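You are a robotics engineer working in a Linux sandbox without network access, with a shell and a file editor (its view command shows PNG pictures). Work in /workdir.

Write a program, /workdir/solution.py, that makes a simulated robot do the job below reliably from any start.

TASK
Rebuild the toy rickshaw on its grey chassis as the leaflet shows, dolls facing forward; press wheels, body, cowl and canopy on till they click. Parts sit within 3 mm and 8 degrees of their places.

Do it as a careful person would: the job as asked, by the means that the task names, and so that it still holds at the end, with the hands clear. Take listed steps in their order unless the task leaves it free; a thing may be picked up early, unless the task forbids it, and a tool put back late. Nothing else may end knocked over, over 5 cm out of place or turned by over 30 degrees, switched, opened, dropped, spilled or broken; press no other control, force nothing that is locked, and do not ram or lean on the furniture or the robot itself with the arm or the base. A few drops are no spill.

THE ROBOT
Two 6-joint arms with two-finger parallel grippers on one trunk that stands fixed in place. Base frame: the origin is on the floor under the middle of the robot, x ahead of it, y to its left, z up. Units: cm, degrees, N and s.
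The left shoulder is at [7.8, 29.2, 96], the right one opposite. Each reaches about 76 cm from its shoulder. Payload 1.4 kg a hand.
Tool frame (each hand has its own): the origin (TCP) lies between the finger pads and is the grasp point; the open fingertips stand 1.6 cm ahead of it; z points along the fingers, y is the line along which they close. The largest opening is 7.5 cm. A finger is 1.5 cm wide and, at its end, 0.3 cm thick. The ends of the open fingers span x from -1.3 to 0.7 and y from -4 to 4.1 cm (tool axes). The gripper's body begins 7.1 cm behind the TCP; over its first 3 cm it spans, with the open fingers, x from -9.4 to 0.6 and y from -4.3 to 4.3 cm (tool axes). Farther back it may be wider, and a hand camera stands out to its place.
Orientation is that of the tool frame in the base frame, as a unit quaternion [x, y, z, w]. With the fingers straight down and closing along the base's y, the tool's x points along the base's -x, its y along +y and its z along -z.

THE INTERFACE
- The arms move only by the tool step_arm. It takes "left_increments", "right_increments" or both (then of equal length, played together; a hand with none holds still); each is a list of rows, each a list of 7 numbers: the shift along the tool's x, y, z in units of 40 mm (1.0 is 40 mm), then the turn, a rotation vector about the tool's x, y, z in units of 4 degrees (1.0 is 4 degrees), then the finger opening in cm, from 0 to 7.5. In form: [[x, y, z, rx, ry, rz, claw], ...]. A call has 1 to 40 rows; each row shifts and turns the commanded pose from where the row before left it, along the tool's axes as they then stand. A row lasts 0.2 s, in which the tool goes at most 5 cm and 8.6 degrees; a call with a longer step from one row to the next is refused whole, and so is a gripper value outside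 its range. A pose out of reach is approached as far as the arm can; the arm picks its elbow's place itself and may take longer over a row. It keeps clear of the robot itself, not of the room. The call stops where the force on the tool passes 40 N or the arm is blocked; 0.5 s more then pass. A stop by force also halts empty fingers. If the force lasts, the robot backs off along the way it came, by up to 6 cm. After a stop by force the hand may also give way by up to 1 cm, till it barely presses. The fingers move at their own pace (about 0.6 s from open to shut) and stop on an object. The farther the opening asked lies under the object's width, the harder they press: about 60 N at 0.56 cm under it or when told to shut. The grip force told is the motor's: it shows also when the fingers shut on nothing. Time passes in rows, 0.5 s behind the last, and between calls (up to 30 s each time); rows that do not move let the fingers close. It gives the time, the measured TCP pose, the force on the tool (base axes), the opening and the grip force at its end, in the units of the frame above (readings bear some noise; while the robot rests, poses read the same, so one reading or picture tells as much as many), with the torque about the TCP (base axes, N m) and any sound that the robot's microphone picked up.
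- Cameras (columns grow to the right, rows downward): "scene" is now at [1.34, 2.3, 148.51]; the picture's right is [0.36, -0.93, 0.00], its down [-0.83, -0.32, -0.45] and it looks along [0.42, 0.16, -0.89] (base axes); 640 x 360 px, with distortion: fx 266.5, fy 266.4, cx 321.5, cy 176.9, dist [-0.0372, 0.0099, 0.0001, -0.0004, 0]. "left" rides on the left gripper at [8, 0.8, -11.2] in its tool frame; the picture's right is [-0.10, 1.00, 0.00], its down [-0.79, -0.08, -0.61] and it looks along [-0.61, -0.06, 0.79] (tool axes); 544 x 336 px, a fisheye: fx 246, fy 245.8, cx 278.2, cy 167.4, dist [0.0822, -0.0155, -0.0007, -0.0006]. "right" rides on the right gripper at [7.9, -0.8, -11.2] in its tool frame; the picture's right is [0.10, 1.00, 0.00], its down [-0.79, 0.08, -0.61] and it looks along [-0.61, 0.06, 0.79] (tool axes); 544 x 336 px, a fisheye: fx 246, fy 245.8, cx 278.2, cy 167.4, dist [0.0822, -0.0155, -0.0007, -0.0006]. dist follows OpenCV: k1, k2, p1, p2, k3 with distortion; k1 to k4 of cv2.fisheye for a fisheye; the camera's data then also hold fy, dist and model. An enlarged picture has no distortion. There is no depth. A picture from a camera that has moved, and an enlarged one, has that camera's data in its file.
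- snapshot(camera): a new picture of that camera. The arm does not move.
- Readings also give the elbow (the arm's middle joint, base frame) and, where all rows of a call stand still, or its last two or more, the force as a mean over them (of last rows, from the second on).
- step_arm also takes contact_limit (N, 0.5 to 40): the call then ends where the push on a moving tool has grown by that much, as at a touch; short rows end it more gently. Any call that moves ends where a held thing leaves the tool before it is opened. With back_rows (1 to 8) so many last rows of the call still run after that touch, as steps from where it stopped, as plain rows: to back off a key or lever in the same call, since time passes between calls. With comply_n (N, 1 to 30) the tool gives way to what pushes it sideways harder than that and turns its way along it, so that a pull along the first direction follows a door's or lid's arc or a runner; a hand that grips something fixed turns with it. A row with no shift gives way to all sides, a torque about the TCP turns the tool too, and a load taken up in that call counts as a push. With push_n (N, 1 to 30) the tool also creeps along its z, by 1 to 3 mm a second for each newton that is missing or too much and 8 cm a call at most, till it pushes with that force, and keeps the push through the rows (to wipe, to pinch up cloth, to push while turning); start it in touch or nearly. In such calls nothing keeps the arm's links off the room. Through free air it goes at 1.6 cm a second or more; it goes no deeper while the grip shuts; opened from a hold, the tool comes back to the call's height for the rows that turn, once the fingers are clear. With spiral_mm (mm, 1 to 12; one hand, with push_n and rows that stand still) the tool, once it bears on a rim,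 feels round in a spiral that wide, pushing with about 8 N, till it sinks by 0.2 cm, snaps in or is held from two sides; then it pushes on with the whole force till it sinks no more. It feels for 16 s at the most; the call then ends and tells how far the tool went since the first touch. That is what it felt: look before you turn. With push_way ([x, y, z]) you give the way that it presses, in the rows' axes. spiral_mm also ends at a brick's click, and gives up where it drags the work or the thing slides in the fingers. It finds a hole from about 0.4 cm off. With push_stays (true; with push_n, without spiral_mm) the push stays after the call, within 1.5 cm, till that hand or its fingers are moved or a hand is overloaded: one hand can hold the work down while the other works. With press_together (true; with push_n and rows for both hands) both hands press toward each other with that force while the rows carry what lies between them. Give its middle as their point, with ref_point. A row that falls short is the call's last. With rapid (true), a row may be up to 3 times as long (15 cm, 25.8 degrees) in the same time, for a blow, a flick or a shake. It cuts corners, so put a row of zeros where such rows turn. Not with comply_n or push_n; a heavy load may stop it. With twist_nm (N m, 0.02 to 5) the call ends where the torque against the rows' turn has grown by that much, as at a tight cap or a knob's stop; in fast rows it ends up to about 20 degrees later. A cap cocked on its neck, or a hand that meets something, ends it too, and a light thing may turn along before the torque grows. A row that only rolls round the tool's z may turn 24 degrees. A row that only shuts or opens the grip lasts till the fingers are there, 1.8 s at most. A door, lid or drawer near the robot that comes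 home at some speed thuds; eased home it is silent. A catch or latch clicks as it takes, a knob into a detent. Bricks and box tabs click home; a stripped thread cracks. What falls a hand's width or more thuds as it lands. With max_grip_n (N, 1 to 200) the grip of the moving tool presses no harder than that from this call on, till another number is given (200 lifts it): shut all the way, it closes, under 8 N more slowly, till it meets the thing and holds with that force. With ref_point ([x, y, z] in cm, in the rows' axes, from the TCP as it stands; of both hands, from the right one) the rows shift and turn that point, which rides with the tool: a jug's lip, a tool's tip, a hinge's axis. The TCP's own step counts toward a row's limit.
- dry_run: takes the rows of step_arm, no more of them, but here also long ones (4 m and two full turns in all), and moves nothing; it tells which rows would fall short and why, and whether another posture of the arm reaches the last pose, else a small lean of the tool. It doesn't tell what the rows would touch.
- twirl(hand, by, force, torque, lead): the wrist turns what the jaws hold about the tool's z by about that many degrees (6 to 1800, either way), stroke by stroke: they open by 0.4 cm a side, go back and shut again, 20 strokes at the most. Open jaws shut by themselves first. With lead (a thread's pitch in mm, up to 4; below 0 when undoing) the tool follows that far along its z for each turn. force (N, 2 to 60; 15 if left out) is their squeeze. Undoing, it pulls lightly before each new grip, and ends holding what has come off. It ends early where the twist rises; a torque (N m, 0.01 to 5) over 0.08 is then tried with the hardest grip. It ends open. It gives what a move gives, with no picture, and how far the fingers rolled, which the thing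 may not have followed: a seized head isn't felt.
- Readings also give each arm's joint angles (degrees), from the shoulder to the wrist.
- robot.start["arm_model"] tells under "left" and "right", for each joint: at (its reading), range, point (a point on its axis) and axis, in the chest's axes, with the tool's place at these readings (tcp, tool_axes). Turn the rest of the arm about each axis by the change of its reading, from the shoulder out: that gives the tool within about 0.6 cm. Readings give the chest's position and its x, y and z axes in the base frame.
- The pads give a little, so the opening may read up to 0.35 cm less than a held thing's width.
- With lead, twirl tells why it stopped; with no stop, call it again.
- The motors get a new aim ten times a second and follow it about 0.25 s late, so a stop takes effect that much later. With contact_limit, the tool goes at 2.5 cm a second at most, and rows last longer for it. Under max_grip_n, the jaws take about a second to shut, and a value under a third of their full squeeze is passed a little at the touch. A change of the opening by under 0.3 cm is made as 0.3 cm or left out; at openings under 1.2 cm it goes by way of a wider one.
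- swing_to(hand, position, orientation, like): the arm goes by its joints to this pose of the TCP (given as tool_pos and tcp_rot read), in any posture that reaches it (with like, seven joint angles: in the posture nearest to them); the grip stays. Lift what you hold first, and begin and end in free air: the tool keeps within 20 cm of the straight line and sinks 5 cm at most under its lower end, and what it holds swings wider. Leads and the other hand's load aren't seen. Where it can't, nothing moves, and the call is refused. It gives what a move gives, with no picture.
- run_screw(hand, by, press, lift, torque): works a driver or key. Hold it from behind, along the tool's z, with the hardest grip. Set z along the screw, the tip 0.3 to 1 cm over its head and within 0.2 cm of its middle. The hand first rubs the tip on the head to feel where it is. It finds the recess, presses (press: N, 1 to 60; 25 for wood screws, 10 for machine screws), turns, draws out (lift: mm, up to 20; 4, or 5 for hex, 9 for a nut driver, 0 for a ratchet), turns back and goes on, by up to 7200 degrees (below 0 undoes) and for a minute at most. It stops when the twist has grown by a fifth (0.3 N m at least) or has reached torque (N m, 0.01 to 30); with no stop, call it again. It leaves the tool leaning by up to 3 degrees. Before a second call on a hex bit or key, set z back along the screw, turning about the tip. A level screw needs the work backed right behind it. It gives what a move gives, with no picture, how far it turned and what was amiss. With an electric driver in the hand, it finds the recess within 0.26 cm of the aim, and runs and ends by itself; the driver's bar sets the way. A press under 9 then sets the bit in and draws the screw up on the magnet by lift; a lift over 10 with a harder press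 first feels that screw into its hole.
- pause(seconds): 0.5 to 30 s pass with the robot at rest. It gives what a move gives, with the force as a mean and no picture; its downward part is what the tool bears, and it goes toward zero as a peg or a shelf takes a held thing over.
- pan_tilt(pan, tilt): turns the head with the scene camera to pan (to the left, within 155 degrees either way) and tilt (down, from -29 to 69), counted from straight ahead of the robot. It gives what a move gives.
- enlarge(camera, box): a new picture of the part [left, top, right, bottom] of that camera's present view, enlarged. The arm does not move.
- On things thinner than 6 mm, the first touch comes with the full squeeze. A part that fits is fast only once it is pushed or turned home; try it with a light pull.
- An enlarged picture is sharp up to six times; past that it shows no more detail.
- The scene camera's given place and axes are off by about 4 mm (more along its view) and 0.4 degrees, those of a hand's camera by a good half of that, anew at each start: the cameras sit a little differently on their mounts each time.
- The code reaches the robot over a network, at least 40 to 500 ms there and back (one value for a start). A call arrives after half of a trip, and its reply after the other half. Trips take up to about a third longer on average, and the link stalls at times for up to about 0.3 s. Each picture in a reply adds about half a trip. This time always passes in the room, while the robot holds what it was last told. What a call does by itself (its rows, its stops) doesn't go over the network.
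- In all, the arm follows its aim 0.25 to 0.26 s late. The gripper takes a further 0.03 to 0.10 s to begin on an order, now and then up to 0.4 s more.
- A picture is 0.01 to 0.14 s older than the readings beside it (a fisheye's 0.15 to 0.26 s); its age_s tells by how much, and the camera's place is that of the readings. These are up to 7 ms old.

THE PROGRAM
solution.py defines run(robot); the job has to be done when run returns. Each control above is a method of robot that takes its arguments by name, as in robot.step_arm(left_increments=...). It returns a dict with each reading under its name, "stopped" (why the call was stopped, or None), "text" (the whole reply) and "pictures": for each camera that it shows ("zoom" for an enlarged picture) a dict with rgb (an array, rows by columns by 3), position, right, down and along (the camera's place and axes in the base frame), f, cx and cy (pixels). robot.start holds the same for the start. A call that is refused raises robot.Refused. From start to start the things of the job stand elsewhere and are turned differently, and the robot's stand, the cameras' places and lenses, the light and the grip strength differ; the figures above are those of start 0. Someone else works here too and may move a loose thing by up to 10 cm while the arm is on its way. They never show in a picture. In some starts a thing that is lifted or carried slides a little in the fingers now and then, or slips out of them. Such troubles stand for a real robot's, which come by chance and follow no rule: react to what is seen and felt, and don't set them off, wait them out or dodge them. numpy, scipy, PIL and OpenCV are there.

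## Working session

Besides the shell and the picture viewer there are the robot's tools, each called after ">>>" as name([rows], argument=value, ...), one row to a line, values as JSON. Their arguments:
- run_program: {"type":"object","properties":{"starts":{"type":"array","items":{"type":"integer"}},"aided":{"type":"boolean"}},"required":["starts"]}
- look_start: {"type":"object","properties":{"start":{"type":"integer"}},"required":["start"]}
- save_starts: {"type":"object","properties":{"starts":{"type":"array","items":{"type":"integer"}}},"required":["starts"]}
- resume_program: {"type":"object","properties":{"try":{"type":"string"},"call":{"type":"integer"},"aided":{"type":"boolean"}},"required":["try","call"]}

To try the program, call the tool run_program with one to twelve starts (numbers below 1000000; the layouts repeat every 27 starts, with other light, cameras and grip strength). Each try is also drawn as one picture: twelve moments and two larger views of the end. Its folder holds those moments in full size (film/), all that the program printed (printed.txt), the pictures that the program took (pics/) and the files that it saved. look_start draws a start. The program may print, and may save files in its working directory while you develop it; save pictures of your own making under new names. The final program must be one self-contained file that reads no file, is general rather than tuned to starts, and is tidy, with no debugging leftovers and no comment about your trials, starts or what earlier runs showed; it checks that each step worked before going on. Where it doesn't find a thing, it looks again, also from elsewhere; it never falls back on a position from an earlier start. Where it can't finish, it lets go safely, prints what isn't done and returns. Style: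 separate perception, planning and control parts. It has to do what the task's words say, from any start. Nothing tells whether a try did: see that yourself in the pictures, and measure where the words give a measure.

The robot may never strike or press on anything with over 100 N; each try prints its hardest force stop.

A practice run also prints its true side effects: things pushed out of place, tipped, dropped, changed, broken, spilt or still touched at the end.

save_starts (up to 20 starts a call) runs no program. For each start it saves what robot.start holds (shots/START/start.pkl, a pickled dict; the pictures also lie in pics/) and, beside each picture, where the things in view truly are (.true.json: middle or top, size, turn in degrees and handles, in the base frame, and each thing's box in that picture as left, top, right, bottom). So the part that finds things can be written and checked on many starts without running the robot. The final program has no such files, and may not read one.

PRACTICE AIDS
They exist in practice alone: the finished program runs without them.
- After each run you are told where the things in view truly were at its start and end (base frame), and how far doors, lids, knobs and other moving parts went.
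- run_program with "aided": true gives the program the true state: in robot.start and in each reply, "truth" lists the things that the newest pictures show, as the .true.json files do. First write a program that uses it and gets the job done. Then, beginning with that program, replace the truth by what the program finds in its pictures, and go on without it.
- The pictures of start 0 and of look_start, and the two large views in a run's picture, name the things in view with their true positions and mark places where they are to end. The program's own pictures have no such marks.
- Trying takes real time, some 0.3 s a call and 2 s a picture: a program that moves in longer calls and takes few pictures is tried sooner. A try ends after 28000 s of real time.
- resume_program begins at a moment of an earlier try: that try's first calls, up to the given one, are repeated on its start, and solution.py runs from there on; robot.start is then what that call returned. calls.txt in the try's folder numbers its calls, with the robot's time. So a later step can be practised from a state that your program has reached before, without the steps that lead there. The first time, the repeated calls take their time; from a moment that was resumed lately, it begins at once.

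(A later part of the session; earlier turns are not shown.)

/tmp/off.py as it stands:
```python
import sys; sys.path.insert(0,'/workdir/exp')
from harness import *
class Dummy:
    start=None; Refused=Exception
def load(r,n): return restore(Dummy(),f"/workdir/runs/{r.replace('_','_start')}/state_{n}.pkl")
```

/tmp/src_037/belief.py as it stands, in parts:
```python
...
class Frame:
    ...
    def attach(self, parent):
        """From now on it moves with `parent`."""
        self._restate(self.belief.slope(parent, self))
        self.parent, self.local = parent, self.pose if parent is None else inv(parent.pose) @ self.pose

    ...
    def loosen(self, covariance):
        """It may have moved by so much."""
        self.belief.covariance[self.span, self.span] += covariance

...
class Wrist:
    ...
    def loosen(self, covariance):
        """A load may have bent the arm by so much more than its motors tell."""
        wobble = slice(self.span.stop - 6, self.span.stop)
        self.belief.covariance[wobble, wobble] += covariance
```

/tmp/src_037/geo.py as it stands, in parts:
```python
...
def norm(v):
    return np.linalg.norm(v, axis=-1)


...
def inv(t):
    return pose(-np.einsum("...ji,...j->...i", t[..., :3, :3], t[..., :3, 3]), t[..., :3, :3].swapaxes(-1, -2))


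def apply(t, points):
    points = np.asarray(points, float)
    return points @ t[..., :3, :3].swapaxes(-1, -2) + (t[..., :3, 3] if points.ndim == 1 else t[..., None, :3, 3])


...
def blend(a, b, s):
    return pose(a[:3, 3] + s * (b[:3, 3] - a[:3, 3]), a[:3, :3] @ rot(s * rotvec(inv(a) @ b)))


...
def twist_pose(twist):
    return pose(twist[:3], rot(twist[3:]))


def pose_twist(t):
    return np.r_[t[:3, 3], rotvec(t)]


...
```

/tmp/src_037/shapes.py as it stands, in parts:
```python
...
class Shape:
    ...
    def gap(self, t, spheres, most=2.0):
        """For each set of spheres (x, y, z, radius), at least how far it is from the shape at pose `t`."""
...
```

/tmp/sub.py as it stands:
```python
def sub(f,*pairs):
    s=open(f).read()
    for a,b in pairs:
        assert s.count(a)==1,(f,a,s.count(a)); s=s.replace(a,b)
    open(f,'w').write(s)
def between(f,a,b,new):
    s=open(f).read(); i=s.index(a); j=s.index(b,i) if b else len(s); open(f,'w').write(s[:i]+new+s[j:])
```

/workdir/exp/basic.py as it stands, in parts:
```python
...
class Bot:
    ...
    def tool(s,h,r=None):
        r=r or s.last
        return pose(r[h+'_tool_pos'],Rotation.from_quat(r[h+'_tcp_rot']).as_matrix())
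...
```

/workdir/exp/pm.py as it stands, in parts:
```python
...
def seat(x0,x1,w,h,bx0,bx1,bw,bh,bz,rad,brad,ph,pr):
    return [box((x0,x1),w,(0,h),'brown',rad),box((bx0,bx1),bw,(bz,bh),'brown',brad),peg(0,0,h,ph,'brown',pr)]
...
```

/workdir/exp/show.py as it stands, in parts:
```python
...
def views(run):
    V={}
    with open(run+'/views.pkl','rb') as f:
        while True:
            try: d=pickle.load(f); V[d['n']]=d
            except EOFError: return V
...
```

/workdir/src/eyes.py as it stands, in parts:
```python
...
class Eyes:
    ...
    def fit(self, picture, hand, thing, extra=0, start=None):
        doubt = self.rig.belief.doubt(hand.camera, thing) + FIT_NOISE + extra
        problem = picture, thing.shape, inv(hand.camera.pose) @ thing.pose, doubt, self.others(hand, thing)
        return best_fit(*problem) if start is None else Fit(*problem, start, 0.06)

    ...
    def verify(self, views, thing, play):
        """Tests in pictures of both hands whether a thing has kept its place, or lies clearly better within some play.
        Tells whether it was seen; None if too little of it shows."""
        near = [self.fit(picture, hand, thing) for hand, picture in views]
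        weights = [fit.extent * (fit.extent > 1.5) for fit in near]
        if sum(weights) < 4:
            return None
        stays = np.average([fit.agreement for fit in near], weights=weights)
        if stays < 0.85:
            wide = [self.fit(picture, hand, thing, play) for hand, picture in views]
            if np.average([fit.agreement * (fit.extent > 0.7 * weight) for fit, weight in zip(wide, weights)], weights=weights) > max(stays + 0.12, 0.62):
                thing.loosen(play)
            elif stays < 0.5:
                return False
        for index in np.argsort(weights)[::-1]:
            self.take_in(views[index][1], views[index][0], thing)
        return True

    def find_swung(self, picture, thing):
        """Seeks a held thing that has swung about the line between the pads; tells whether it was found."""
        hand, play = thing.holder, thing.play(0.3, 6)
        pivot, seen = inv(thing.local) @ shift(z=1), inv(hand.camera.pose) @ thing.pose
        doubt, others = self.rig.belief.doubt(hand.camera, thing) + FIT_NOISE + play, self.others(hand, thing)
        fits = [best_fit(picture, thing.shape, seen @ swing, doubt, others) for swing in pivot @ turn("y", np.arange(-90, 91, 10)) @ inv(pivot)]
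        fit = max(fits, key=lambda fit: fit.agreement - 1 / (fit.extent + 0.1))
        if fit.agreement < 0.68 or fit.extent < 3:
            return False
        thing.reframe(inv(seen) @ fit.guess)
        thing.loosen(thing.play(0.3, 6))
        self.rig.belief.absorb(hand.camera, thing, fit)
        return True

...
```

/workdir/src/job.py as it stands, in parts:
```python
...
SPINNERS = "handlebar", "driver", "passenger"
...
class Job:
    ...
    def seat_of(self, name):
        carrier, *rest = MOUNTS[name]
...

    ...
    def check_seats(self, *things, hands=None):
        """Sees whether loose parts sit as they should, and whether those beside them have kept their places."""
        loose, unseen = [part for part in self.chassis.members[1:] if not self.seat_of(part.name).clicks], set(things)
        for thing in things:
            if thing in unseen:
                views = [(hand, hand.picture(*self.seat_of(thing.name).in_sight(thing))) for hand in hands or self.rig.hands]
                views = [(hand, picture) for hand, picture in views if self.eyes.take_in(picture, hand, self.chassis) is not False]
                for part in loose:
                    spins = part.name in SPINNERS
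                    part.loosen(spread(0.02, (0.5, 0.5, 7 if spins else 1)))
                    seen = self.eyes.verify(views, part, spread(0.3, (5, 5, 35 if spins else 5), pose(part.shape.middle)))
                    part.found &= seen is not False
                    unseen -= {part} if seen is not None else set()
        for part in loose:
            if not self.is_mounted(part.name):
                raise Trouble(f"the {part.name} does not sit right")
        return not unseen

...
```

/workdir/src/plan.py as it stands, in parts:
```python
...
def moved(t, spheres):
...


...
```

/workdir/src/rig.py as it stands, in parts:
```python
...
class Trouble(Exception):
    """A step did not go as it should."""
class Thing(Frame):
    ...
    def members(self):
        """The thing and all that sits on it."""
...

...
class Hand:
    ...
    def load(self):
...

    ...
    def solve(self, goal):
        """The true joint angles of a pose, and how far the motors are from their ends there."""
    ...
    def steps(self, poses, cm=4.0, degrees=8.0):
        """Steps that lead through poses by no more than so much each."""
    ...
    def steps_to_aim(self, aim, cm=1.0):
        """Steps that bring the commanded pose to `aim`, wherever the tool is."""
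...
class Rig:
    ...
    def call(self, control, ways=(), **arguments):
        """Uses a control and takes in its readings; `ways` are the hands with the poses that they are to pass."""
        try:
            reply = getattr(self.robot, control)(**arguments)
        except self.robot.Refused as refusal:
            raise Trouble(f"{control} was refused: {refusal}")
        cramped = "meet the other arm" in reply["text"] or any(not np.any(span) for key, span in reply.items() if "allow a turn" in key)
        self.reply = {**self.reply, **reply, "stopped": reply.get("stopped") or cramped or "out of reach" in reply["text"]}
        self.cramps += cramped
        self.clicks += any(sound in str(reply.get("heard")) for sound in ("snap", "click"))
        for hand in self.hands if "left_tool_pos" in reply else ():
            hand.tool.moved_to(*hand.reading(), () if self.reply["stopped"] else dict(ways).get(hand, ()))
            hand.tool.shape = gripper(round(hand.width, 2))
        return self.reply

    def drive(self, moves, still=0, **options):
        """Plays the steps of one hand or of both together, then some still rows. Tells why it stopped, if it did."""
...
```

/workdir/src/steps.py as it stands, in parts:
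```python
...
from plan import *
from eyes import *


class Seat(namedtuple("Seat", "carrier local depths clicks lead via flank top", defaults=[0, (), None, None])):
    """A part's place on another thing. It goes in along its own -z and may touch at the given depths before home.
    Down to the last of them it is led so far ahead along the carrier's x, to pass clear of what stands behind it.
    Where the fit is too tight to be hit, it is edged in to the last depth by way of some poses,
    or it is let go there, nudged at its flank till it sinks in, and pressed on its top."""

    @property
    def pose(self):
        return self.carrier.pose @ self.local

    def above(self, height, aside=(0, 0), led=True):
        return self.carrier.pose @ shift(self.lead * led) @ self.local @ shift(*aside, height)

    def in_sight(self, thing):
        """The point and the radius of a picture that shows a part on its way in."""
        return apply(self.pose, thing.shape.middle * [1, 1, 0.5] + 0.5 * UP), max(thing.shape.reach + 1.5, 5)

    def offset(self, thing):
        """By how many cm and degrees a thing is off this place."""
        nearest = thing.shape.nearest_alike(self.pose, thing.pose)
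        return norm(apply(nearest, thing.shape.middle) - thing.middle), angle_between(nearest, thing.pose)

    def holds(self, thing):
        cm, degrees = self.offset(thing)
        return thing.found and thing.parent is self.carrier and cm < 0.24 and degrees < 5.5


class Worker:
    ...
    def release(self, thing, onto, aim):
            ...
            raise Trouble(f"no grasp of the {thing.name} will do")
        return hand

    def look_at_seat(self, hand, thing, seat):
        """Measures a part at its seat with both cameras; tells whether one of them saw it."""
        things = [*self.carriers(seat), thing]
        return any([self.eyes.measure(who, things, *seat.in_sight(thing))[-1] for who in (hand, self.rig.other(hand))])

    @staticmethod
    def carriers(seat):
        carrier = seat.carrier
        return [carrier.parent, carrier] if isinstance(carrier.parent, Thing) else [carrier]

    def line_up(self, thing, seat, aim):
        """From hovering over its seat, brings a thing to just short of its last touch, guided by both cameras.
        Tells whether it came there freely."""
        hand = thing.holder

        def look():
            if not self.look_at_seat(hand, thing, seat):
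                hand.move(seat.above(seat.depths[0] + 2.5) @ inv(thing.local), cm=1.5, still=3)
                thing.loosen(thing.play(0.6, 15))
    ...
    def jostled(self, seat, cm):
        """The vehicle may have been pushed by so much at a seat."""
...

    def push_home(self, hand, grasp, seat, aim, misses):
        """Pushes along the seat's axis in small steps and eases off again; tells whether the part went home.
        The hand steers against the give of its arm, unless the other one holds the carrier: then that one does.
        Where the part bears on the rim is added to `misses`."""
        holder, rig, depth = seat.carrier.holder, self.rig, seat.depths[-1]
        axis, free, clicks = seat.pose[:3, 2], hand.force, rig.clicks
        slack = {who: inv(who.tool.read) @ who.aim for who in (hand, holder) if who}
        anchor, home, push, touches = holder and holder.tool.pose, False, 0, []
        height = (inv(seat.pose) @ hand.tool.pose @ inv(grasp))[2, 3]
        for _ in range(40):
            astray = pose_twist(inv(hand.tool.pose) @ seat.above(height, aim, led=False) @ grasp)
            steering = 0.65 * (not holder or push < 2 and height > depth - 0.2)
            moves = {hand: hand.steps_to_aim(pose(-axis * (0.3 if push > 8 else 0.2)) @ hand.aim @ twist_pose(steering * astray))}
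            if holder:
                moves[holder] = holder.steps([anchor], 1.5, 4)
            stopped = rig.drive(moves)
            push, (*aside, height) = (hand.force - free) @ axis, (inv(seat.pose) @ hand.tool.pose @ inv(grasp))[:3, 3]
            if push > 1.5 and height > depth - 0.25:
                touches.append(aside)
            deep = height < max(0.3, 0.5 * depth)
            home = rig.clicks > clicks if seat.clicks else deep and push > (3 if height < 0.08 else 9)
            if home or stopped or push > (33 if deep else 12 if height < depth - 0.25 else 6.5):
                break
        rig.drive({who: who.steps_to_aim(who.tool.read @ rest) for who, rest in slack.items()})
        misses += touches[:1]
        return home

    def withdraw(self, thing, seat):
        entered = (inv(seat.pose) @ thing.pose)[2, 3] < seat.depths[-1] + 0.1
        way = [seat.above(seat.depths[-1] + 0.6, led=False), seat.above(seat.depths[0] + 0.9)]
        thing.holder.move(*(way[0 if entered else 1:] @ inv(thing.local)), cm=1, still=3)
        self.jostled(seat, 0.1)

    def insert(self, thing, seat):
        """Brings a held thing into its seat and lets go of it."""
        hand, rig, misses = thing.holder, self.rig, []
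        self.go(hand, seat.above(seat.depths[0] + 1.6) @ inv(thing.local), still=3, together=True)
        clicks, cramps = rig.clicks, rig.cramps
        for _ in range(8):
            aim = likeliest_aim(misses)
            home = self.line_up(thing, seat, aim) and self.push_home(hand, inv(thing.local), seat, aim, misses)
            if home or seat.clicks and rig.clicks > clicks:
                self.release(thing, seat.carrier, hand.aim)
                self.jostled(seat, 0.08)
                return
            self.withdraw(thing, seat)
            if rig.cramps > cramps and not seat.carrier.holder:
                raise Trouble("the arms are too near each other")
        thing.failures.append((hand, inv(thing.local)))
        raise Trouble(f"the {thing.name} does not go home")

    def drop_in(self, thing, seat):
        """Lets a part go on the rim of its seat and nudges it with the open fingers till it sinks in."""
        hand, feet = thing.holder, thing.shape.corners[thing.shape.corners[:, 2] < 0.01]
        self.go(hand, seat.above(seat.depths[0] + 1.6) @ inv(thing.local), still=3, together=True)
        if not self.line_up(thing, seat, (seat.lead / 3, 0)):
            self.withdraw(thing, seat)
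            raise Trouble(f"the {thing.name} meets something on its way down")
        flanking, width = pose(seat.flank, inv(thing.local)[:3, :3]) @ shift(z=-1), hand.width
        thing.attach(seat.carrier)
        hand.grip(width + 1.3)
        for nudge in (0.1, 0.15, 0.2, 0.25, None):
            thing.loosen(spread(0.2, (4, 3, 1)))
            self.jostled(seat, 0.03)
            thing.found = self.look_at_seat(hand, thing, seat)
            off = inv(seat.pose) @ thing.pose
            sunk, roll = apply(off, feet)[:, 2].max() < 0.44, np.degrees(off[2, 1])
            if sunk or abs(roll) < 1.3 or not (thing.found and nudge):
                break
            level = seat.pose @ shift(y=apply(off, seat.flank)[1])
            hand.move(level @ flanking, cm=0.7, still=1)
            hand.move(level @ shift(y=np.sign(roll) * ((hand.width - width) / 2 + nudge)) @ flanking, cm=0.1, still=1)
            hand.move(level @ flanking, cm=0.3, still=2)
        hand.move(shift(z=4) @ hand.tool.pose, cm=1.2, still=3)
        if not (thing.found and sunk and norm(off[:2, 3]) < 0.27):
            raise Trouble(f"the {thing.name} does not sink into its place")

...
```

```bash
cd /workdir; cp -r src /tmp/src_042; cp /tmp/stub.py solution.py; cat > /tmp/e.py <<'E'
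exec(open('/tmp/sub.py').read())
between('src/steps.py','    def push_home(','    def withdraw(','''    def push_home(self, hand, grasp, seat, aim, misses):
        """Pushes along the seat's axis in small steps and eases off again; tells whether the part went home.
        The hand steers against the give of its arm, unless the other one holds the carrier: then that one does.
        Where the part bears on the rim is added to `misses`."""
        holder, rig, depth = seat.carrier.holder, self.rig, seat.depths[-1]
        axis, free, clicks = seat.pose[:3, 2], hand.force, rig.clicks
        slack = {who: inv(who.tool.read) @ who.aim for who in (hand, holder) if who}
        anchor, home, push, strain, touches = holder and holder.tool.pose, False, 0, np.zeros(6), []
        height = (inv(seat.pose) @ hand.tool.pose @ inv(grasp))[2, 3]
        for _ in range(40):
            astray = pose_twist(inv(hand.tool.pose) @ seat.above(height, aim, led=False) @ grasp)
            steering = 0.65 * (not holder or push < 2 and height > depth - 0.2)
            moves = {hand: hand.steps_to_aim(pose(-axis * (0.3 if push > 8 else 0.2)) @ hand.aim @ twist_pose(steering * astray))}
            if holder:
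                lag = pose_twist(inv(holder.tool.pose) @ anchor) + UNREAD_STRAIN * strain
                moves[holder] = holder.steps_to_aim(holder.aim @ twist_pose(lag * (2 if push > 2.5 else 1)), 3)
            stopped = rig.drive(moves)
            push, (*aside, height) = (hand.force - free) @ axis, (inv(seat.pose) @ hand.tool.pose @ inv(grasp))[:3, 3]
            if holder:
                height, strain = height + UNREAD_GIVE * push, pose_twist(inv(holder.tool.read @ slack[holder]) @ holder.aim)
            if push > 1.5 and height > depth - 0.25:
                touches.append(aside)
            deep = height < max(0.3, 0.5 * depth)
            home = rig.clicks > clicks if seat.clicks else deep and push > (3 if height < 0.08 else 9)
            if home or stopped or norm(strain[:3]) > MOST_STRAIN or push > (33 if deep else 12 if height < depth - 0.25 else 6.5):
                break
        self.ease_off(slack, lambda: (hand.force - free) @ axis < 0)
        misses += touches[:1]
        return home

    def ease_off(self, slack, is_eased):
        """Takes the commanded poses of some hands back, by stages, to the slack that they have without a load."""
        ends = {hand: hand.tool.read @ rest for hand, rest in slack.items()}
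        for stages in range(int(max(norm((hand.aim - end)[:3, 3]) for hand, end in ends.items()) / 2.5) + 1, 0, -1):
            self.rig.drive({hand: hand.steps_to_aim(blend(hand.aim, end, 1 / stages)) for hand, end in ends.items()})
            if is_eased():
                break

''')
sub('src/steps.py',
('''            if home or seat.clicks and rig.clicks > clicks:
                self.release(thing, seat.carrier, hand.aim)
                self.jostled(seat, 0.08)
                return
            self.withdraw(thing, seat)
''','''            if rig.clicks > clicks if seat.clicks else home:
                self.release(thing, seat.carrier, hand.aim)
                self.jostled(seat, 0.08)
                if seat.clicks and rig.clicks <= clicks:
                    thing.attach(rig.table)
                    thing.found = False
                    raise Trouble(f"the {thing.name} came off again")
                return
            self.withdraw(thing, seat)
            if hand.solve(seat.above(0) @ inv(thing.local))[1] < 1:
                raise Trouble(f"the place of the {thing.name} has moved out of reach")
'''),
('(seat.lead / 3, 0)','(0.7 * seat.lead, 0)'),
('''class Seat(namedtuple''','''UNREAD_GIVE = 0.05  # cm by which two hands that push on each other yield for each newton, unknown to their motors
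UNREAD_STRAIN = 0.08  # the share of a wrist's strain that bends it unknown to its motors
MOST_STRAIN = 10.8  # cm that a command may lie beyond the tool


class Seat(namedtuple'''),
('from eyes import *\n\n\n','from eyes import *\n\n'))
sub('src/rig.py',('''        self.clicks += any(sound in str(reply.get("heard")) for sound in ("snap", "click"))
''','''        heard = str(reply.get("heard"))
        self.clicks += ("snap" in heard or "click" in heard) - ("pop" in heard)
'''))
sub('src/eyes.py',('''            if np.average([fit.agreement * (fit.extent > 0.7 * weight) for fit, weight in zip(wide, weights)], weights=weights) > max(stays + 0.12, 0.62):
                thing.loosen(play)
            elif stays < 0.5:
''','''            moved = np.average([fit.agreement * (fit.extent > 0.7 * weight) for fit, weight in zip(wide, weights)], weights=weights)
            if moved > max(stays + 0.12, 0.62):
                best = int(np.argmax(weights))
                if self.sinking(thing, views[best][0].camera.pose @ wide[best].pose) > self.sinking(thing, thing.pose) + 0.25:
                    return True
                thing.loosen(play)
            elif stays < 0.5:
'''),
('''    def find_swung(''','''    @staticmethod
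    def sinking(thing, t):
        """How deep the corners of a thing would be in its carrier at a pose."""
        return max(0, -thing.parent.shape.gap(thing.parent.pose, np.pad(apply(t, thing.shape.corners), ((0, 0), (0, 1)))))

    def find_swung('''))
sub('src/job.py',('''        loose, unseen = [part for part in self.chassis.members[1:] if not self.seat_of(part.name).clicks], set(things)
''','''        concerned, unseen = {*things, *(thing.parent for thing in things), *map(self.parts.get, SPINNERS)}, set(things)
        loose = [part for part in self.chassis.members[1:] if part in concerned and not self.seat_of(part.name).clicks]
'''))
E
python /tmp/e.py; sed -n '/^class Shape/,$p' src/shapes.py
```

```text
class Shape:
    """Solids made ready for sight tests (face planes) and for fitting (points along the edges).
    `alike` tells in how many ways it can be turned about z with no change to be seen (0: in any way);
    `pinches` are (middle, axis, width, cost) of the places where two fingers can hold it;
    a pale thing is known by its thin `lines`, and by its `prints`: for some colours, the points that have it."""

    def __init__(self, solids, pinches=(), alike=1, round_=False, spacing=0.2, lines=None, prints=()):
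        self.solids, self.pinches, self.alike, self.round = solids, pinches, alike, round_
        self.lines, self.prints = lines, prints
        self.hulls = [ConvexHull(solid.points) for solid in solids]
        planes, starts, rows = [], [], []
        for index, (solid, hull) in enumerate(zip(solids, self.hulls)):
            faces = hull.equations
            if solid.radius > 0.05:
                bevels = (faces[:, None] + faces[hull.neighbors]).reshape(-1, 4)
                faces = np.vstack([faces, bevels / norm(bevels[:, :3])[:, None]])
            faces = faces[np.unique(faces.round(4), axis=0, return_index=True)[1]]
            starts.append(sum(map(len, planes)))
            planes.append(faces - [0, 0, 0, solid.radius])
            if solid.trust > 0:
                rows += [(*row, index) for row in self._edge_points(hull, spacing)]
        self.planes, self.starts = np.vstack(planes).astype(np.float32), np.array(starts)
        rows = np.array(rows).reshape(-1, 14)
        self.point, self.tangent, self.face_a, self.face_b = (rows[:, i:i + 3] for i in (0, 3, 6, 9))
        self.length, self.owner = rows[:, 12], rows[:, 13].astype(int)
        self.radius = np.array([s.radius for s in solids])[self.owner]
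        self.trust = np.array([s.trust for s in solids])[self.owner]
        self.sharp = (np.sum(self.face_a * self.face_b, 1) < 0.65) & (self.radius < 0.04)
        self.colours = np.array([COLOURS[s.colour] for s in solids], float)
        self.unseen = np.array([s.colour == "floor" for s in solids])
        for out, along in ((self.face_a, self.face_b), (self.face_b, self.face_a)):
            beyond = self._heights(self.point + 0.06 * out - 0.03 * along)
            same = np.all(self.colours[:, None] == self.colours[self.owner], 2)
            self.sharp &= ~np.any((beyond < 0) & same, 0)
        corners = np.vstack([s.points + s.radius * way for s in solids for way in (*np.eye(3), *-np.eye(3))])
        self.corners = corners[ConvexHull(corners).vertices]
        self.low, self.high = corners.min(0), corners.max(0)
        self.middle, self.reach = (self.low + self.high) / 2, norm(self.high - self.low) / 2

    @staticmethod
    def _edge_points(hull, spacing):
        for face, neighbours in enumerate(hull.neighbors):
            for corner, other in enumerate(neighbours):
                a, b = hull.equations[face, :3], hull.equations[other, :3]
                if other < face or a @ b > 0.9999:
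                    continue
                start, end = hull.points[np.delete(hull.simplices[face], corner)]
                length = norm(end - start)
                count = max(1, int(round(length / spacing)))
                for s in (np.arange(count) + 0.5) / count:
                    yield (*(start + s * (end - start)), *((end - start) / length), *a, *b, length / count)

    def joined(self, other, t):
        return Shape([*self.solids, *(solid.moved(t) for solid in other.solids)], self.pinches)

    def nearest_alike(self, t, other):
        """Of the poses in which the shape looks as it does in `t`, the one that is nearest to another."""
        poses = t @ turn("z", np.arange(0, 360, 360 / (self.alike or 360)))
        return poses[angle_between(poses, other).argmin()]

    def turn_between(self, t, other):
        """By how many degrees two poses differ, but for turns that change little to be seen."""
        return angle_to(t[:3, 2], other[:3, 2]) if self.round else angle_between(self.nearest_alike(t, other), other)

    def cast(self, origin, rays):
        """Distance along each unit ray to the first solid that it meets (inf if none), and that solid."""
        depth, solid = np.full(len(rays), np.inf), np.zeros(len(rays), int)
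        to_middle = self.middle - origin
        along = rays @ to_middle
        near = np.flatnonzero(to_middle @ to_middle - along ** 2 < self.reach ** 2)
        if len(near):
            height = (self.planes[:, :3] @ origin + self.planes[:, 3]).astype(np.float32)[:, None]
            slope = self.planes[:, :3] @ rays[near].T.astype(np.float32)
            slope[slope == 0] = 1e-9
            crossing = -height / slope
            enter = np.maximum.reduceat(np.where(slope < 0, crossing, 0), self.starts)
            leave = np.minimum.reduceat(np.where(slope > 0, crossing, np.inf), self.starts)
            enter[(enter >= leave) | (enter <= 0) | self.unseen[:, None]] = np.inf
            solid[near] = enter.argmin(0)
            depth[near] = enter.min(0)
        return depth, solid

    def _heights(self, points):
        return np.maximum.reduceat(self.planes[:, :3] @ points.T.astype(np.float32) + self.planes[:, 3:], self.starts)

    def gap(self, t, spheres, most=2.0):
        """For each set of spheres (x, y, z, radius), at least how far it is from the shape at pose `t`."""
        points, radii = (spheres[..., :3] - t[:3, 3]) @ t[:3, :3], spheres[..., 3]
        gaps = norm(np.maximum(np.abs(points - self.middle) - (self.high - self.middle), 0)) - radii
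        near = gaps < most
        if near.any():
            exact = self._heights(points[near]).min(0) - radii[near]
            gaps[near] = np.where(gaps[near] > -radii[near], np.maximum(gaps[near], exact), exact)
        return np.minimum(gaps.min(-1), most)

    def skin(self):
        """Some points of the surface, as spheres."""
        points = np.vstack([self.point[::1 + len(self.point) // 110], self.corners[::1 + len(self.corners) // 40]])
        return np.column_stack([points, np.zeros(len(points))])

    def main_colours(self):
        """The colours that cover much of it, the chief one first."""
        colours, kinds = np.unique(self.colours, axis=0, return_inverse=True)
        areas = np.bincount(kinds.ravel(), [hull.area for hull in self.hulls])
        return np.array([colours[n] for n in np.argsort(-areas) if areas[n] > 0.2 * areas.max() and colours[n].min() < 150])

    def balance(self):
        """The centre of its weight."""
        return np.average([s.points.mean(0) for s in self.solids], 0, [hull.volume for hull in self.hulls])

    def steadiness(self, down):
        """By how many degrees it can be tipped, lying with this direction down, before it falls."""
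        points = (self.corners - self.balance) @ frame_along(down, (0.1, 1, 0.2))
        height = points[:, 2].max()
        feet = points[points[:, 2] > height - 0.04, :2]
        return np.degrees(np.arctan2(-ConvexHull(feet, qhull_options="QJ").equations[:, 2].max(), height)) if len(feet) > 2 else 0.0

    def rests(self):
        """The poses in which it can lie over the origin on the plane z = 0, each with its steadiness."""
        downs = [-UP, UP, (1, 0, 0), (-1, 0, 0)] if self.round else [-UP, *ConvexHull(self.corners).equations[:, :3]]
        found = []
        for steadiness, down in sorted(((self.steadiness(down), down) for down in map(unit, downs)), key=lambda e: -e[0]):
            lying = self.round and down[2] == 0
            if (steadiness > 2.5 or lying) and all(angle_to(down, -t[2, :3]) > 12 for t, _ in found):
                t = pose(axes=frame_along(-down, (0, 1, 0) if abs(down[1]) < 0.8 else UP).T)
                found.append((shift(*-apply(t, self.middle)[:2], (self.corners @ down).max()) @ t, max(steadiness, 8 * lying)))
        return found
```

```bash
cd /workdir; cat > /tmp/t.py <<'E'
exec(open('/tmp/off.py').read())
job=load('042_11',710); ch=job.chassis
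def stats(th,tw_):
    m=pose(th.shape.middle); t=th.pose@m@twist_pose(np.r_[tw_[:3],np.radians(tw_[3:])])@inv(m); p=th.parent
    sk=moved(t,th.shape.skin); g=p.shape.gap(p.pose,sk[:,None])
    return 'max %.2f share %.2f'%(-g.min(),(g<-0.06).mean())
b=job.parts['bench']
for x in ([0,0,0,0,0,0],[-.61,-.11,.9,0,0,0],[-.53,.05,.46,0,1.9,0],[.1,0,.3,0,14,0],[.1,0,.3,0,-14,0],[0,0,.6,0,0,0]): print('bench',x,stats(b,np.array(x,float)))
for n in('handlebar','driver','passenger','seat'):
    for x in ([0,0,0,0,0,0],[0,0,0,0,0,30],[0,0,.5,0,0,0],[.2,0,.3,0,10,0],[0,0,-.5,0,0,0]): print(n,x,stats(job.parts[n],np.array(x,float)))
E
python /tmp/t.py
```

```text
bench [0, 0, 0, 0, 0, 0] max 0.02 share 0.00
bench [-0.61, -0.11, 0.9, 0, 0, 0] max 0.11 share 0.03
bench [-0.53, 0.05, 0.46, 0, 1.9, 0] max 0.11 share 0.07
bench [0.1, 0, 0.3, 0, 14, 0] max 0.13 share 0.09
bench [0.1, 0, 0.3, 0, -14, 0] max 0.01 share 0.00
bench [0, 0, 0.6, 0, 0, 0] max 0.01 share 0.00
handlebar [0, 0, 0, 0, 0, 0] max 0.78 share 0.19
handlebar [0, 0, 0, 0, 0, 30] max 0.75 share 0.20
handlebar [0, 0, 0.5, 0, 0, 0] max 0.36 share 0.17
handlebar [0.2, 0, 0.3, 0, 10, 0] max 0.55 share 0.19
handlebar [0, 0, -0.5, 0, 0, 0] max 0.81 share 0.35
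driver [0, 0, 0, 0, 0, 0] max -0.01 share 0.00
driver [0, 0, 0, 0, 0, 30] max -0.01 share 0.00
driver [0, 0, 0.5, 0, 0, 0] max -0.19 share 0.00
driver [0.2, 0, 0.3, 0, 10, 0] max -0.08 share 0.00
driver [0, 0, -0.5, 0, 0, 0] max 0.49 share 0.10
passenger [0, 0, 0, 0, 0, 0] max 0.00 share 0.00
passenger [0, 0, 0, 0, 0, 30] max 0.00 share 0.00
passenger [0, 0, 0.5, 0, 0, 0] max -0.24 share 0.00
passenger [0.2, 0, 0.3, 0, 10, 0] max -0.13 share 0.00
passenger [0, 0, -0.5, 0, 0, 0] max 0.50 share 0.10
seat [0, 0, 0, 0, 0, 0] max 0.01 share 0.00
seat [0, 0, 0, 0, 0, 30] max 0.14 share 0.03
seat [0, 0, 0.5, 0, 0, 0] max -0.30 share 0.00
seat [0.2, 0, 0.3, 0, 10, 0] max -0.10 share 0.00
seat [0, 0, -0.5, 0, 0, 0] max 0.51 share 0.22
```

```bash
cd /workdir; cp /tmp/src_042/eyes.py src/eyes.py; cat > /tmp/e.py <<'E'
exec(open('/tmp/sub.py').read())
sub('src/job.py',('{*things, *(thing.parent for thing in things), *map(self.parts.get, SPINNERS)}','{*things, *map(self.parts.get, SPINNERS)}'),
('whether those beside them have kept their places','whether those that can spin have kept their places'))
E
python /tmp/e.py; python exp/fake.py q 3 2>&1 | tail -3; python - <<'E'
import cv2
a=cv2.imread('/workdir/runs/042_start8/film.png'); print(a.shape); h=a.shape[0]; cv2.imwrite('/tmp/a.png',a[int(h*.58):])
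E
```

```text
3 [45.  7.] 31 mem 166 cpu 4 sim 64 calls 45 pics 36 tR:chassis tL:wheel TROUBLE the wheel does not go home
(1000, 1280, 3)
```

```bash
cd /workdir; grep -n "push_home\|press_on\|drop_in" exp/fake.py | cut -c1-250
```

```text
74:    def push_home(h,g,seat,*a):
85:    W.push_home=push_home
```

View /tmp/a.png

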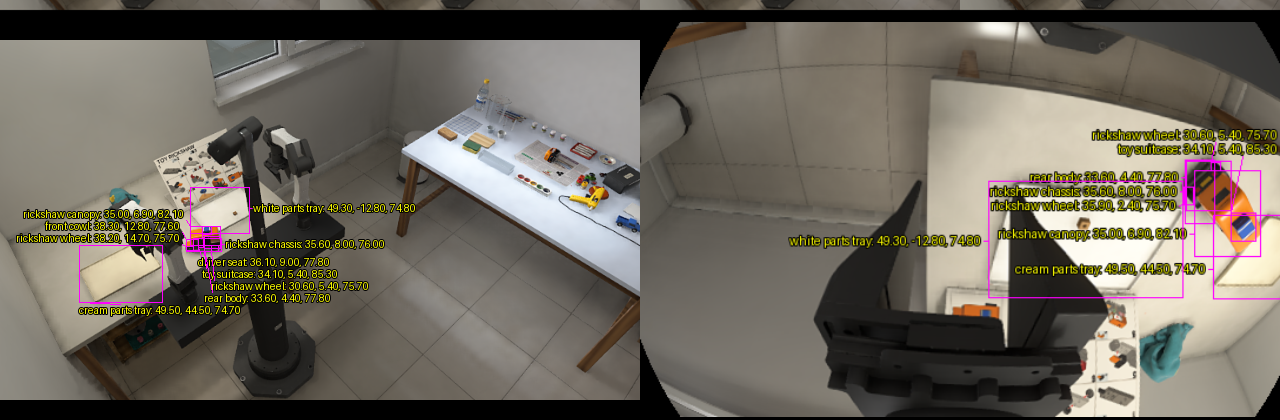

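```bash
cd /workdir; sed -n 74,85p exp/fake.py | cut -c1-200
```

```text
    def push_home(h,g,seat,*a):
        h.move(seat.pose@g); return True
    ls=W.look_at_seat
    def look_at_seat(h,th,seat):
        if not th.holder: th.local=seat.local
        return ls(h,th,seat)
    W.look_at_seat=look_at_seat
    vw=W.view
    def view(*a,**k):
        r=vw(*a,**k); job.log+=['NOVIEW']*(not r); return r
    W.view=view
    W.push_home=push_home
```

```bash
cd /workdir; sed -i 's/h.move(seat.pose@g); return True/h.move(seat.pose@g); job.rig.clicks+=seat.clicks; return True/' exp/fake.py; python exp/fake.py q 3 2>&1 | tail -3 | cut -c1-300; cat solution.py
```

```text
The rickshaw is built.
3 [45.  7.] -120 mem 242 cpu 29 sim 472 calls 271 pics 121 tR:chassis tL:wheel tL:wheel pR:chassis tR:chassis tL:wheel tL:wheel pR:chassis tL:chassis pL:chassis tL:body tR:cowl tR:seat tL:bench tR:handlebar tR:driver pR:driver tR:driver tL:passenger tR:canopy tR:suitcase 
import sys; sys.path.insert(0,'/workdir/exp')
import harness
def run(robot):
    harness.main(robot, cap=1400)
```

>>> run_program(starts=[27,28,29,30,31,33], aided=true)

```text
start 27: the program ran to its end; ended at 1216 s after 882 calls; force stops 0; side effects: none; picture: runs/044_start27/film.png
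truly, at the start (base frame, cm): rickshaw chassis middle [34.5, 14.9, 75.0], turned -17.0 degrees; rear bench middle [48.3, 48.0, 76.4], turned -82.0 degrees; passenger doll middle [49.4, 40.1, 76.4], turned -82.0 degrees; driver seat middle [39.2, 0.0, 76.0], turned -91.0 degrees; driver doll middle [34.3, -22.9, 76.4], turned 77.0 degrees; handlebar middle [52.2, -5.7, 74.9], turned -90.0 degrees; toy suitcase middle [43.2, -23.0, 75.2], turned 90.0 degrees; rickshaw wheel middle [36.7, 57.9, 74.9], turned -82.0 degrees; rickshaw wheel middle [37.7, 51.0, 74.9], turned -82.0 degrees; rickshaw wheel middle [38.7, 44.0, 74.9], turned -82.0 degrees; rickshaw wheel middle [39.8, 37.1, 74.9], turned -82.0 degrees; rear body middle [46.8, 57.5, 76.0], turned -82.0 degrees; front cowl middle [49.4, -1.5, 75.7], turned -91.0 degrees; rickshaw canopy middle [49.1, -17.0, 77.6], turned -91.0 degrees; cream parts tray middle [44.0, 48.4, 74.7], turned -82.0 degrees; white parts tray middle [44.2, -11.2, 74.8], turned -91.0 degrees
truly, at the end (base frame, cm): rickshaw chassis middle [35.8, 14.1, 76.0], turned -177.0 degrees; rear bench middle [41.4, 14.4, 79.1], turned -178.0 degrees; passenger doll middle [41.0, 14.4, 80.4], turned -177.0 degrees; driver seat middle [34.8, 14.1, 77.8], turned -178.0 degrees; driver doll middle [34.6, 14.1, 80.2], turned -178.0 degrees; handlebar middle [33.0, 13.9, 79.8], turned 179.0 degrees; toy suitcase middle [38.9, 14.4, 85.3], turned 2.0 degrees; rickshaw wheel middle [28.8, 14.8, 75.7], turned 3.0 degrees; rickshaw wheel middle [28.8, 12.8, 75.7], turned 3.0 degrees; rickshaw wheel middle [40.4, 17.4, 75.7], turned -177.0 degrees; rickshaw wheel middle [40.7, 11.3, 75.7], turned 3.0 degrees; rear body middle [40.0, 14.3, 77.8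], turned -178.0 degrees; front cowl middle [30.4, 13.9, 77.6], turned -177.0 degrees; rickshaw canopy middle [37.2, 14.2, 82.1], turned -178.0 degrees; cream parts tray middle [44.0, 48.4, 74.7], turned -82.0 degrees; white parts tray middle [44.2, -11.1, 74.8], turned -91.0 degrees

start 28: the program ran to its end; ended at 1202 s after 867 calls; force stops 0; side effects: none; picture: runs/044_start28/film.png
truly, at the start (base frame, cm): rickshaw chassis middle [43.3, 0.7, 75.0], turned -69.0 degrees; rear bench middle [59.9, 30.2, 76.4], turned -72.0 degrees; passenger doll middle [62.4, 22.6, 76.4], turned -72.0 degrees; driver seat middle [47.8, -14.9, 76.0], turned -93.0 degrees; driver doll middle [51.7, -25.6, 76.4], turned 43.0 degrees; handlebar middle [66.3, -20.1, 74.5], turned -92.0 degrees; toy suitcase middle [44.3, -32.2, 75.2], turned 169.0 degrees; rickshaw wheel middle [46.8, 38.1, 74.9], turned -72.0 degrees; rickshaw wheel middle [49.0, 31.4, 74.9], turned -72.0 degrees; rickshaw wheel middle [51.2, 24.8, 74.9], turned -72.0 degrees; rickshaw wheel middle [53.4, 18.1, 74.9], turned -72.0 degrees; rear body middle [56.9, 39.4, 76.0], turned -72.0 degrees; front cowl middle [57.9, -16.7, 75.7], turned -93.0 degrees; rickshaw canopy middle [57.2, -32.2, 77.6], turned -93.0 degrees; white parts tray middle [52.4, -26.3, 74.8], turned -93.0 degrees; cream parts tray middle [55.6, 29.9, 74.7], turned -72.0 degrees
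truly, at the end (base frame, cm): rickshaw chassis middle [42.0, 2.7, 76.0], turned -83.0 degrees; rear bench middle [41.2, 8.3, 79.1], turned -82.0 degrees; passenger doll middle [41.2, 7.9, 80.4], turned -83.0 degrees; driver seat middle [42.2, 1.6, 77.8], turned -82.0 degrees; driver doll middle [42.2, 1.4, 80.2], turned -82.0 degrees; handlebar middle [42.5, -0.7, 79.4], turned -83.0 degrees; toy suitcase middle [41.7, 5.7, 85.3], turned -82.0 degrees; rickshaw wheel middle [42.0, -4.4, 75.7], turned 97.0 degrees; rickshaw wheel middle [43.9, -4.2, 75.7], turned 97.0 degrees; rickshaw wheel middle [38.4, 7.0, 75.7], turned -83.0 degrees; rear body middle [41.5, 6.8, 77.8], turned -83.0 degrees; front cowl middle [42.7, -2.8, 77.6], turned -83.0 degrees; rickshaw canopy middle [41.9, 4.0, 82.1], turned -81.0 degrees; white parts tray middle [52.4, -26.3, 74.8], turned -93.0 degrees; cream parts tray middle [55.6, 29.9, 74.7], turned -72.0 degrees

start 29: the program ran to its end; ended at 2059 s after 1344 calls; force stops 0; side effects: none; picture: runs/044_start29/film.png
truly, at the start (base frame, cm): rickshaw chassis middle [54.4, 16.6, 75.0], turned -177.0 degrees; rear bench middle [55.1, 48.2, 76.4], turned -93.0 degrees; passenger doll middle [54.7, 40.2, 76.4], turned -93.0 degrees; driver seat middle [41.7, 2.8, 76.0], turned -91.0 degrees; driver doll middle [54.8, -3.6, 76.4], turned -3.0 degrees; handlebar middle [60.6, -10.3, 75.3], turned 164.0 degrees; toy suitcase middle [41.4, -18.3, 75.2], turned -91.0 degrees; rickshaw wheel middle [45.8, 60.2, 74.9], turned -93.0 degrees; rickshaw wheel middle [45.4, 53.2, 74.9], turned -93.0 degrees; rickshaw wheel middle [45.0, 46.3, 74.9], turned -93.0 degrees; rickshaw wheel middle [44.6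, 39.3, 74.9], turned -93.0 degrees; rear body middle [55.7, 57.8, 76.0], turned -93.0 degrees; front cowl middle [51.9, 1.3, 75.7], turned -91.0 degrees; rickshaw canopy middle [49.2, -12.7, 77.6], turned 102.0 degrees; cream parts tray middle [51.0, 49.4, 74.7], turned -93.0 degrees; white parts tray middle [46.7, -8.4, 74.8], turned -91.0 degrees
truly, at the end (base frame, cm): rickshaw chassis middle [42.1, 20.4, 76.0], turned -119.0 degrees; rear bench middle [44.9, 25.4, 79.1], turned -119.0 degrees; passenger doll middle [44.8, 25.0, 80.4], turned -120.0 degrees; driver seat middle [41.6, 19.4, 77.8], turned -122.0 degrees; driver doll middle [41.5, 19.4, 80.2], turned -117.0 degrees; handlebar middle [40.5, 17.4, 79.3], turned -105.0 degrees; toy suitcase middle [43.6, 23.1, 85.3], turned 61.0 degrees; rickshaw wheel middle [37.8, 14.8, 75.7], turned 61.0 degrees; rickshaw wheel middle [39.5, 13.8, 75.7], turned -119.0 degrees; rickshaw wheel middle [47.1, 23.0, 75.7], turned -119.0 degrees; rear body middle [44.2, 24.1, 77.8], turned -119.0 degrees; front cowl middle [39.4, 15.6, 77.5], turned -119.0 degrees; rickshaw canopy middle [42.8, 21.6, 82.1], turned -120.0 degrees; cream parts tray middle [51.0, 49.4, 74.7], turned -93.0 degrees; white parts tray middle [46.7, -8.4, 74.8], turned -91.0 degrees

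start 30: the program ran to its end; ended at 1767 s after 1259 calls; force stops 0; side effects: none; picture: runs/044_start30/film.png
truly, at the start (base frame, cm): rickshaw chassis middle [49.1, 14.6, 75.0], turned 33.0 degrees; rear bench middle [63.6, 39.1, 76.4], turned -92.0 degrees; passenger doll middle [63.3, 31.1, 76.4], turned -92.0 degrees; driver seat middle [52.4, -7.9, 76.0], turned -93.0 degrees; driver doll middle [72.4, -21.3, 76.0], turned -57.0 degrees; handlebar middle [66.4, -26.4, 75.7], turned 50.0 degrees; toy suitcase middle [49.2, -16.7, 75.2], turned -18.0 degrees; rickshaw wheel middle [53.9, 50.9, 74.9], turned -92.0 degrees; rickshaw wheel middle [53.7, 43.9, 74.9], turned -92.0 degrees; rickshaw wheel middle [53.5, 36.9, 74.9], turned -92.0 degrees; rickshaw wheel middle [53.3, 29.9, 74.9], turned -92.0 degrees; rear body middle [63.8, 48.8, 76.0], turned -92.0 degrees; front cowl middle [62.5, -9.8, 75.7], turned -93.0 degrees; rickshaw canopy middle [48.0, -31.0, 77.5], turned -106.0 degrees; cream parts tray middle [59.4, 40.3, 74.7], turned -92.0 degrees; white parts tray middle [57.0, -19.3, 74.8], turned -93.0 degrees
truly, at the end (base frame, cm): rickshaw chassis middle [50.5, 8.4, 75.8], turned -9.0 degrees; rear bench middle [63.6, 39.1, 76.4], turned -92.0 degrees; passenger doll middle [63.3, 31.1, 76.4], turned -92.0 degrees; driver seat middle [53.0, -8.2, 76.0], turned -94.0 degrees; driver doll middle [72.4, -21.3, 76.0], turned -57.0 degrees; handlebar middle [66.7, -26.9, 75.7], turned 49.0 degrees; toy suitcase middle [49.7, -16.9, 75.2], turned -19.0 degrees; rickshaw wheel middle [57.4, 6.4, 75.8], turned 171.0 degrees; rickshaw wheel middle [57.6, 8.3, 76.1], turned 165.0 degrees; rickshaw wheel middle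 [39.8, 12.4, 75.7], turned -62.0 degrees; rear body middle [46.3, 8.8, 77.4], turned -8.0 degrees; front cowl middle [63.1, -10.2, 75.7], turned -94.0 degrees; rickshaw canopy middle [48.2, -31.2, 77.5], turned -107.0 degrees; cream parts tray middle [59.4, 40.3, 74.7], turned -92.0 degrees; white parts tray middle [57.4, -19.7, 74.8], turned -94.0 degrees

start 31: the program ran to its end; ended at 1234 s after 801 calls; force stops 0; side effects: none; picture: runs/044_start31/film.png
truly, at the start (base frame, cm): rickshaw chassis middle [50.2, 14.2, 75.0], turned 122.0 degrees; rear bench middle [50.6, 46.3, 76.4], turned -80.0 degrees; passenger doll middle [51.9, 38.4, 76.4], turned -80.0 degrees; driver seat middle [37.7, -0.4, 76.0], turned -90.0 degrees; driver doll middle [57.6, -12.6, 76.0], turned 25.0 degrees; handlebar middle [40.1, -23.0, 75.7], turned 132.0 degrees; toy suitcase middle [36.5, -9.4, 75.2], turned -23.0 degrees; rickshaw wheel middle [38.8, 55.9, 74.9], turned -80.0 degrees; rickshaw wheel middle [40.0, 49.0, 74.9], turned -80.0 degrees; rickshaw wheel middle [41.2, 42.1, 74.9], turned -80.0 degrees; rickshaw wheel middle [42.3, 35.2, 74.9], turned -80.0 degrees; rear body middle [49.0, 55.8, 76.0], turned -80.0 degrees; front cowl middle [47.9, -1.7, 75.7], turned -90.0 degrees; rickshaw canopy middle [48.5, -15.0, 77.6], turned 81.0 degrees; white parts tray middle [42.9, -11.5, 74.8], turned -90.0 degrees; cream parts tray middle [46.3, 46.6, 74.7], turned -80.0 degrees
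truly, at the end (base frame, cm): rickshaw chassis middle [36.8, 13.8, 76.0], turned -179.0 degrees; rear bench middle [42.4, 13.9, 79.1], turned -179.0 degrees; passenger doll middle [42.0, 13.9, 80.4], turned -178.0 degrees; driver seat middle [35.7, 13.8, 77.8], turned -179.0 degrees; driver doll middle [35.5, 13.8, 80.2], turned -179.0 degrees; handlebar middle [33.4, 13.7, 79.4], turned -168.0 degrees; toy suitcase middle [39.9, 13.9, 85.3], turned 1.0 degrees; rickshaw wheel middle [29.8, 14.7, 75.7], turned 1.0 degrees; rickshaw wheel middle [29.8, 12.8, 75.7], turned 1.0 degrees; rickshaw wheel middle [41.6, 16.9, 75.7], turned -179.0 degrees; rickshaw wheel middle [41.6, 10.8, 75.7], turned -179.0 degrees; rear body middle [41.0, 13.9, 77.8], turned -179.0 degrees; front cowl middle [31.3, 13.8, 77.6], turned -179.0 degrees; rickshaw canopy middle [38.2, 13.8, 82.1], turned -179.0 degrees; cream parts tray middle [46.3, 46.6, 74.7], turned -80.0 degrees; white parts tray middle [42.9, -11.5, 74.8], turned -90.0 degrees

start 33: the program ran to its end; ended at 1069 s after 835 calls; force stops 0; side effects: none; picture: runs/044_start33/film.png
truly, at the start (base frame, cm): rickshaw chassis middle [34.5, 14.9, 75.0], turned 34.0 degrees; rear bench middle [50.2, 40.2, 76.4], turned -90.0 degrees; passenger doll middle [50.2, 32.2, 76.4], turned -90.0 degrees; driver seat middle [37.7, -7.4, 76.0], turned -89.0 degrees; driver doll middle [41.1, -17.8, 76.4], turned -134.0 degrees; toy suitcase middle [33.8, -30.0, 75.2], turned -92.0 degrees; rickshaw wheel middle [40.1, 51.6, 74.9], turned -90.0 degrees; rickshaw wheel middle [40.2, 44.6, 74.9], turned -90.0 degrees; rickshaw wheel middle [40.2, 37.6, 74.9], turned -90.0 degrees; rickshaw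 wheel middle [40.3, 30.6, 74.9], turned -90.0 degrees; rear body middle [50.1, 49.8, 76.0], turned -90.0 degrees; front cowl middle [47.9, -8.6, 75.7], turned -89.0 degrees; rickshaw canopy middle [47.4, -19.4, 77.6], turned 90.0 degrees; cream parts tray middle [46.0, 41.2, 74.7], turned -90.0 degrees; white parts tray middle [43.0, -18.5, 74.8], turned -89.0 degrees
truly, at the end (base frame, cm): rickshaw chassis middle [35.4, 6.3, 76.0], turned -160.0 degrees; rear bench middle [40.8, 8.2, 79.1], turned -160.0 degrees; passenger doll middle [40.5, 8.1, 80.4], turned -161.0 degrees; driver seat middle [34.4, 5.9, 77.8], turned -160.0 degrees; driver doll middle [34.3, 5.8, 80.2], turned -160.0 degrees; handlebar middle [32.2, 5.1, 79.4], turned 20.0 degrees; toy suitcase middle [38.4, 7.3, 85.3], turned 20.0 degrees; rickshaw wheel middle [28.5, 4.8, 75.7], turned 20.0 degrees; rickshaw wheel middle [29.1, 3.0, 75.7], turned 20.0 degrees; rickshaw wheel middle [41.0, 5.0, 75.7], turned 20.0 degrees; rear body middle [39.4, 7.7, 77.8], turned -160.0 degrees; front cowl middle [30.3, 4.4, 77.6], turned -160.0 degrees; rickshaw canopy middle [36.7, 6.7, 82.1], turned -160.0 degrees; cream parts tray middle [46.0, 41.2, 74.7], turned -90.0 degrees; white parts tray middle [43.0, -18.5, 74.8], turned -89.0 degrees
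```

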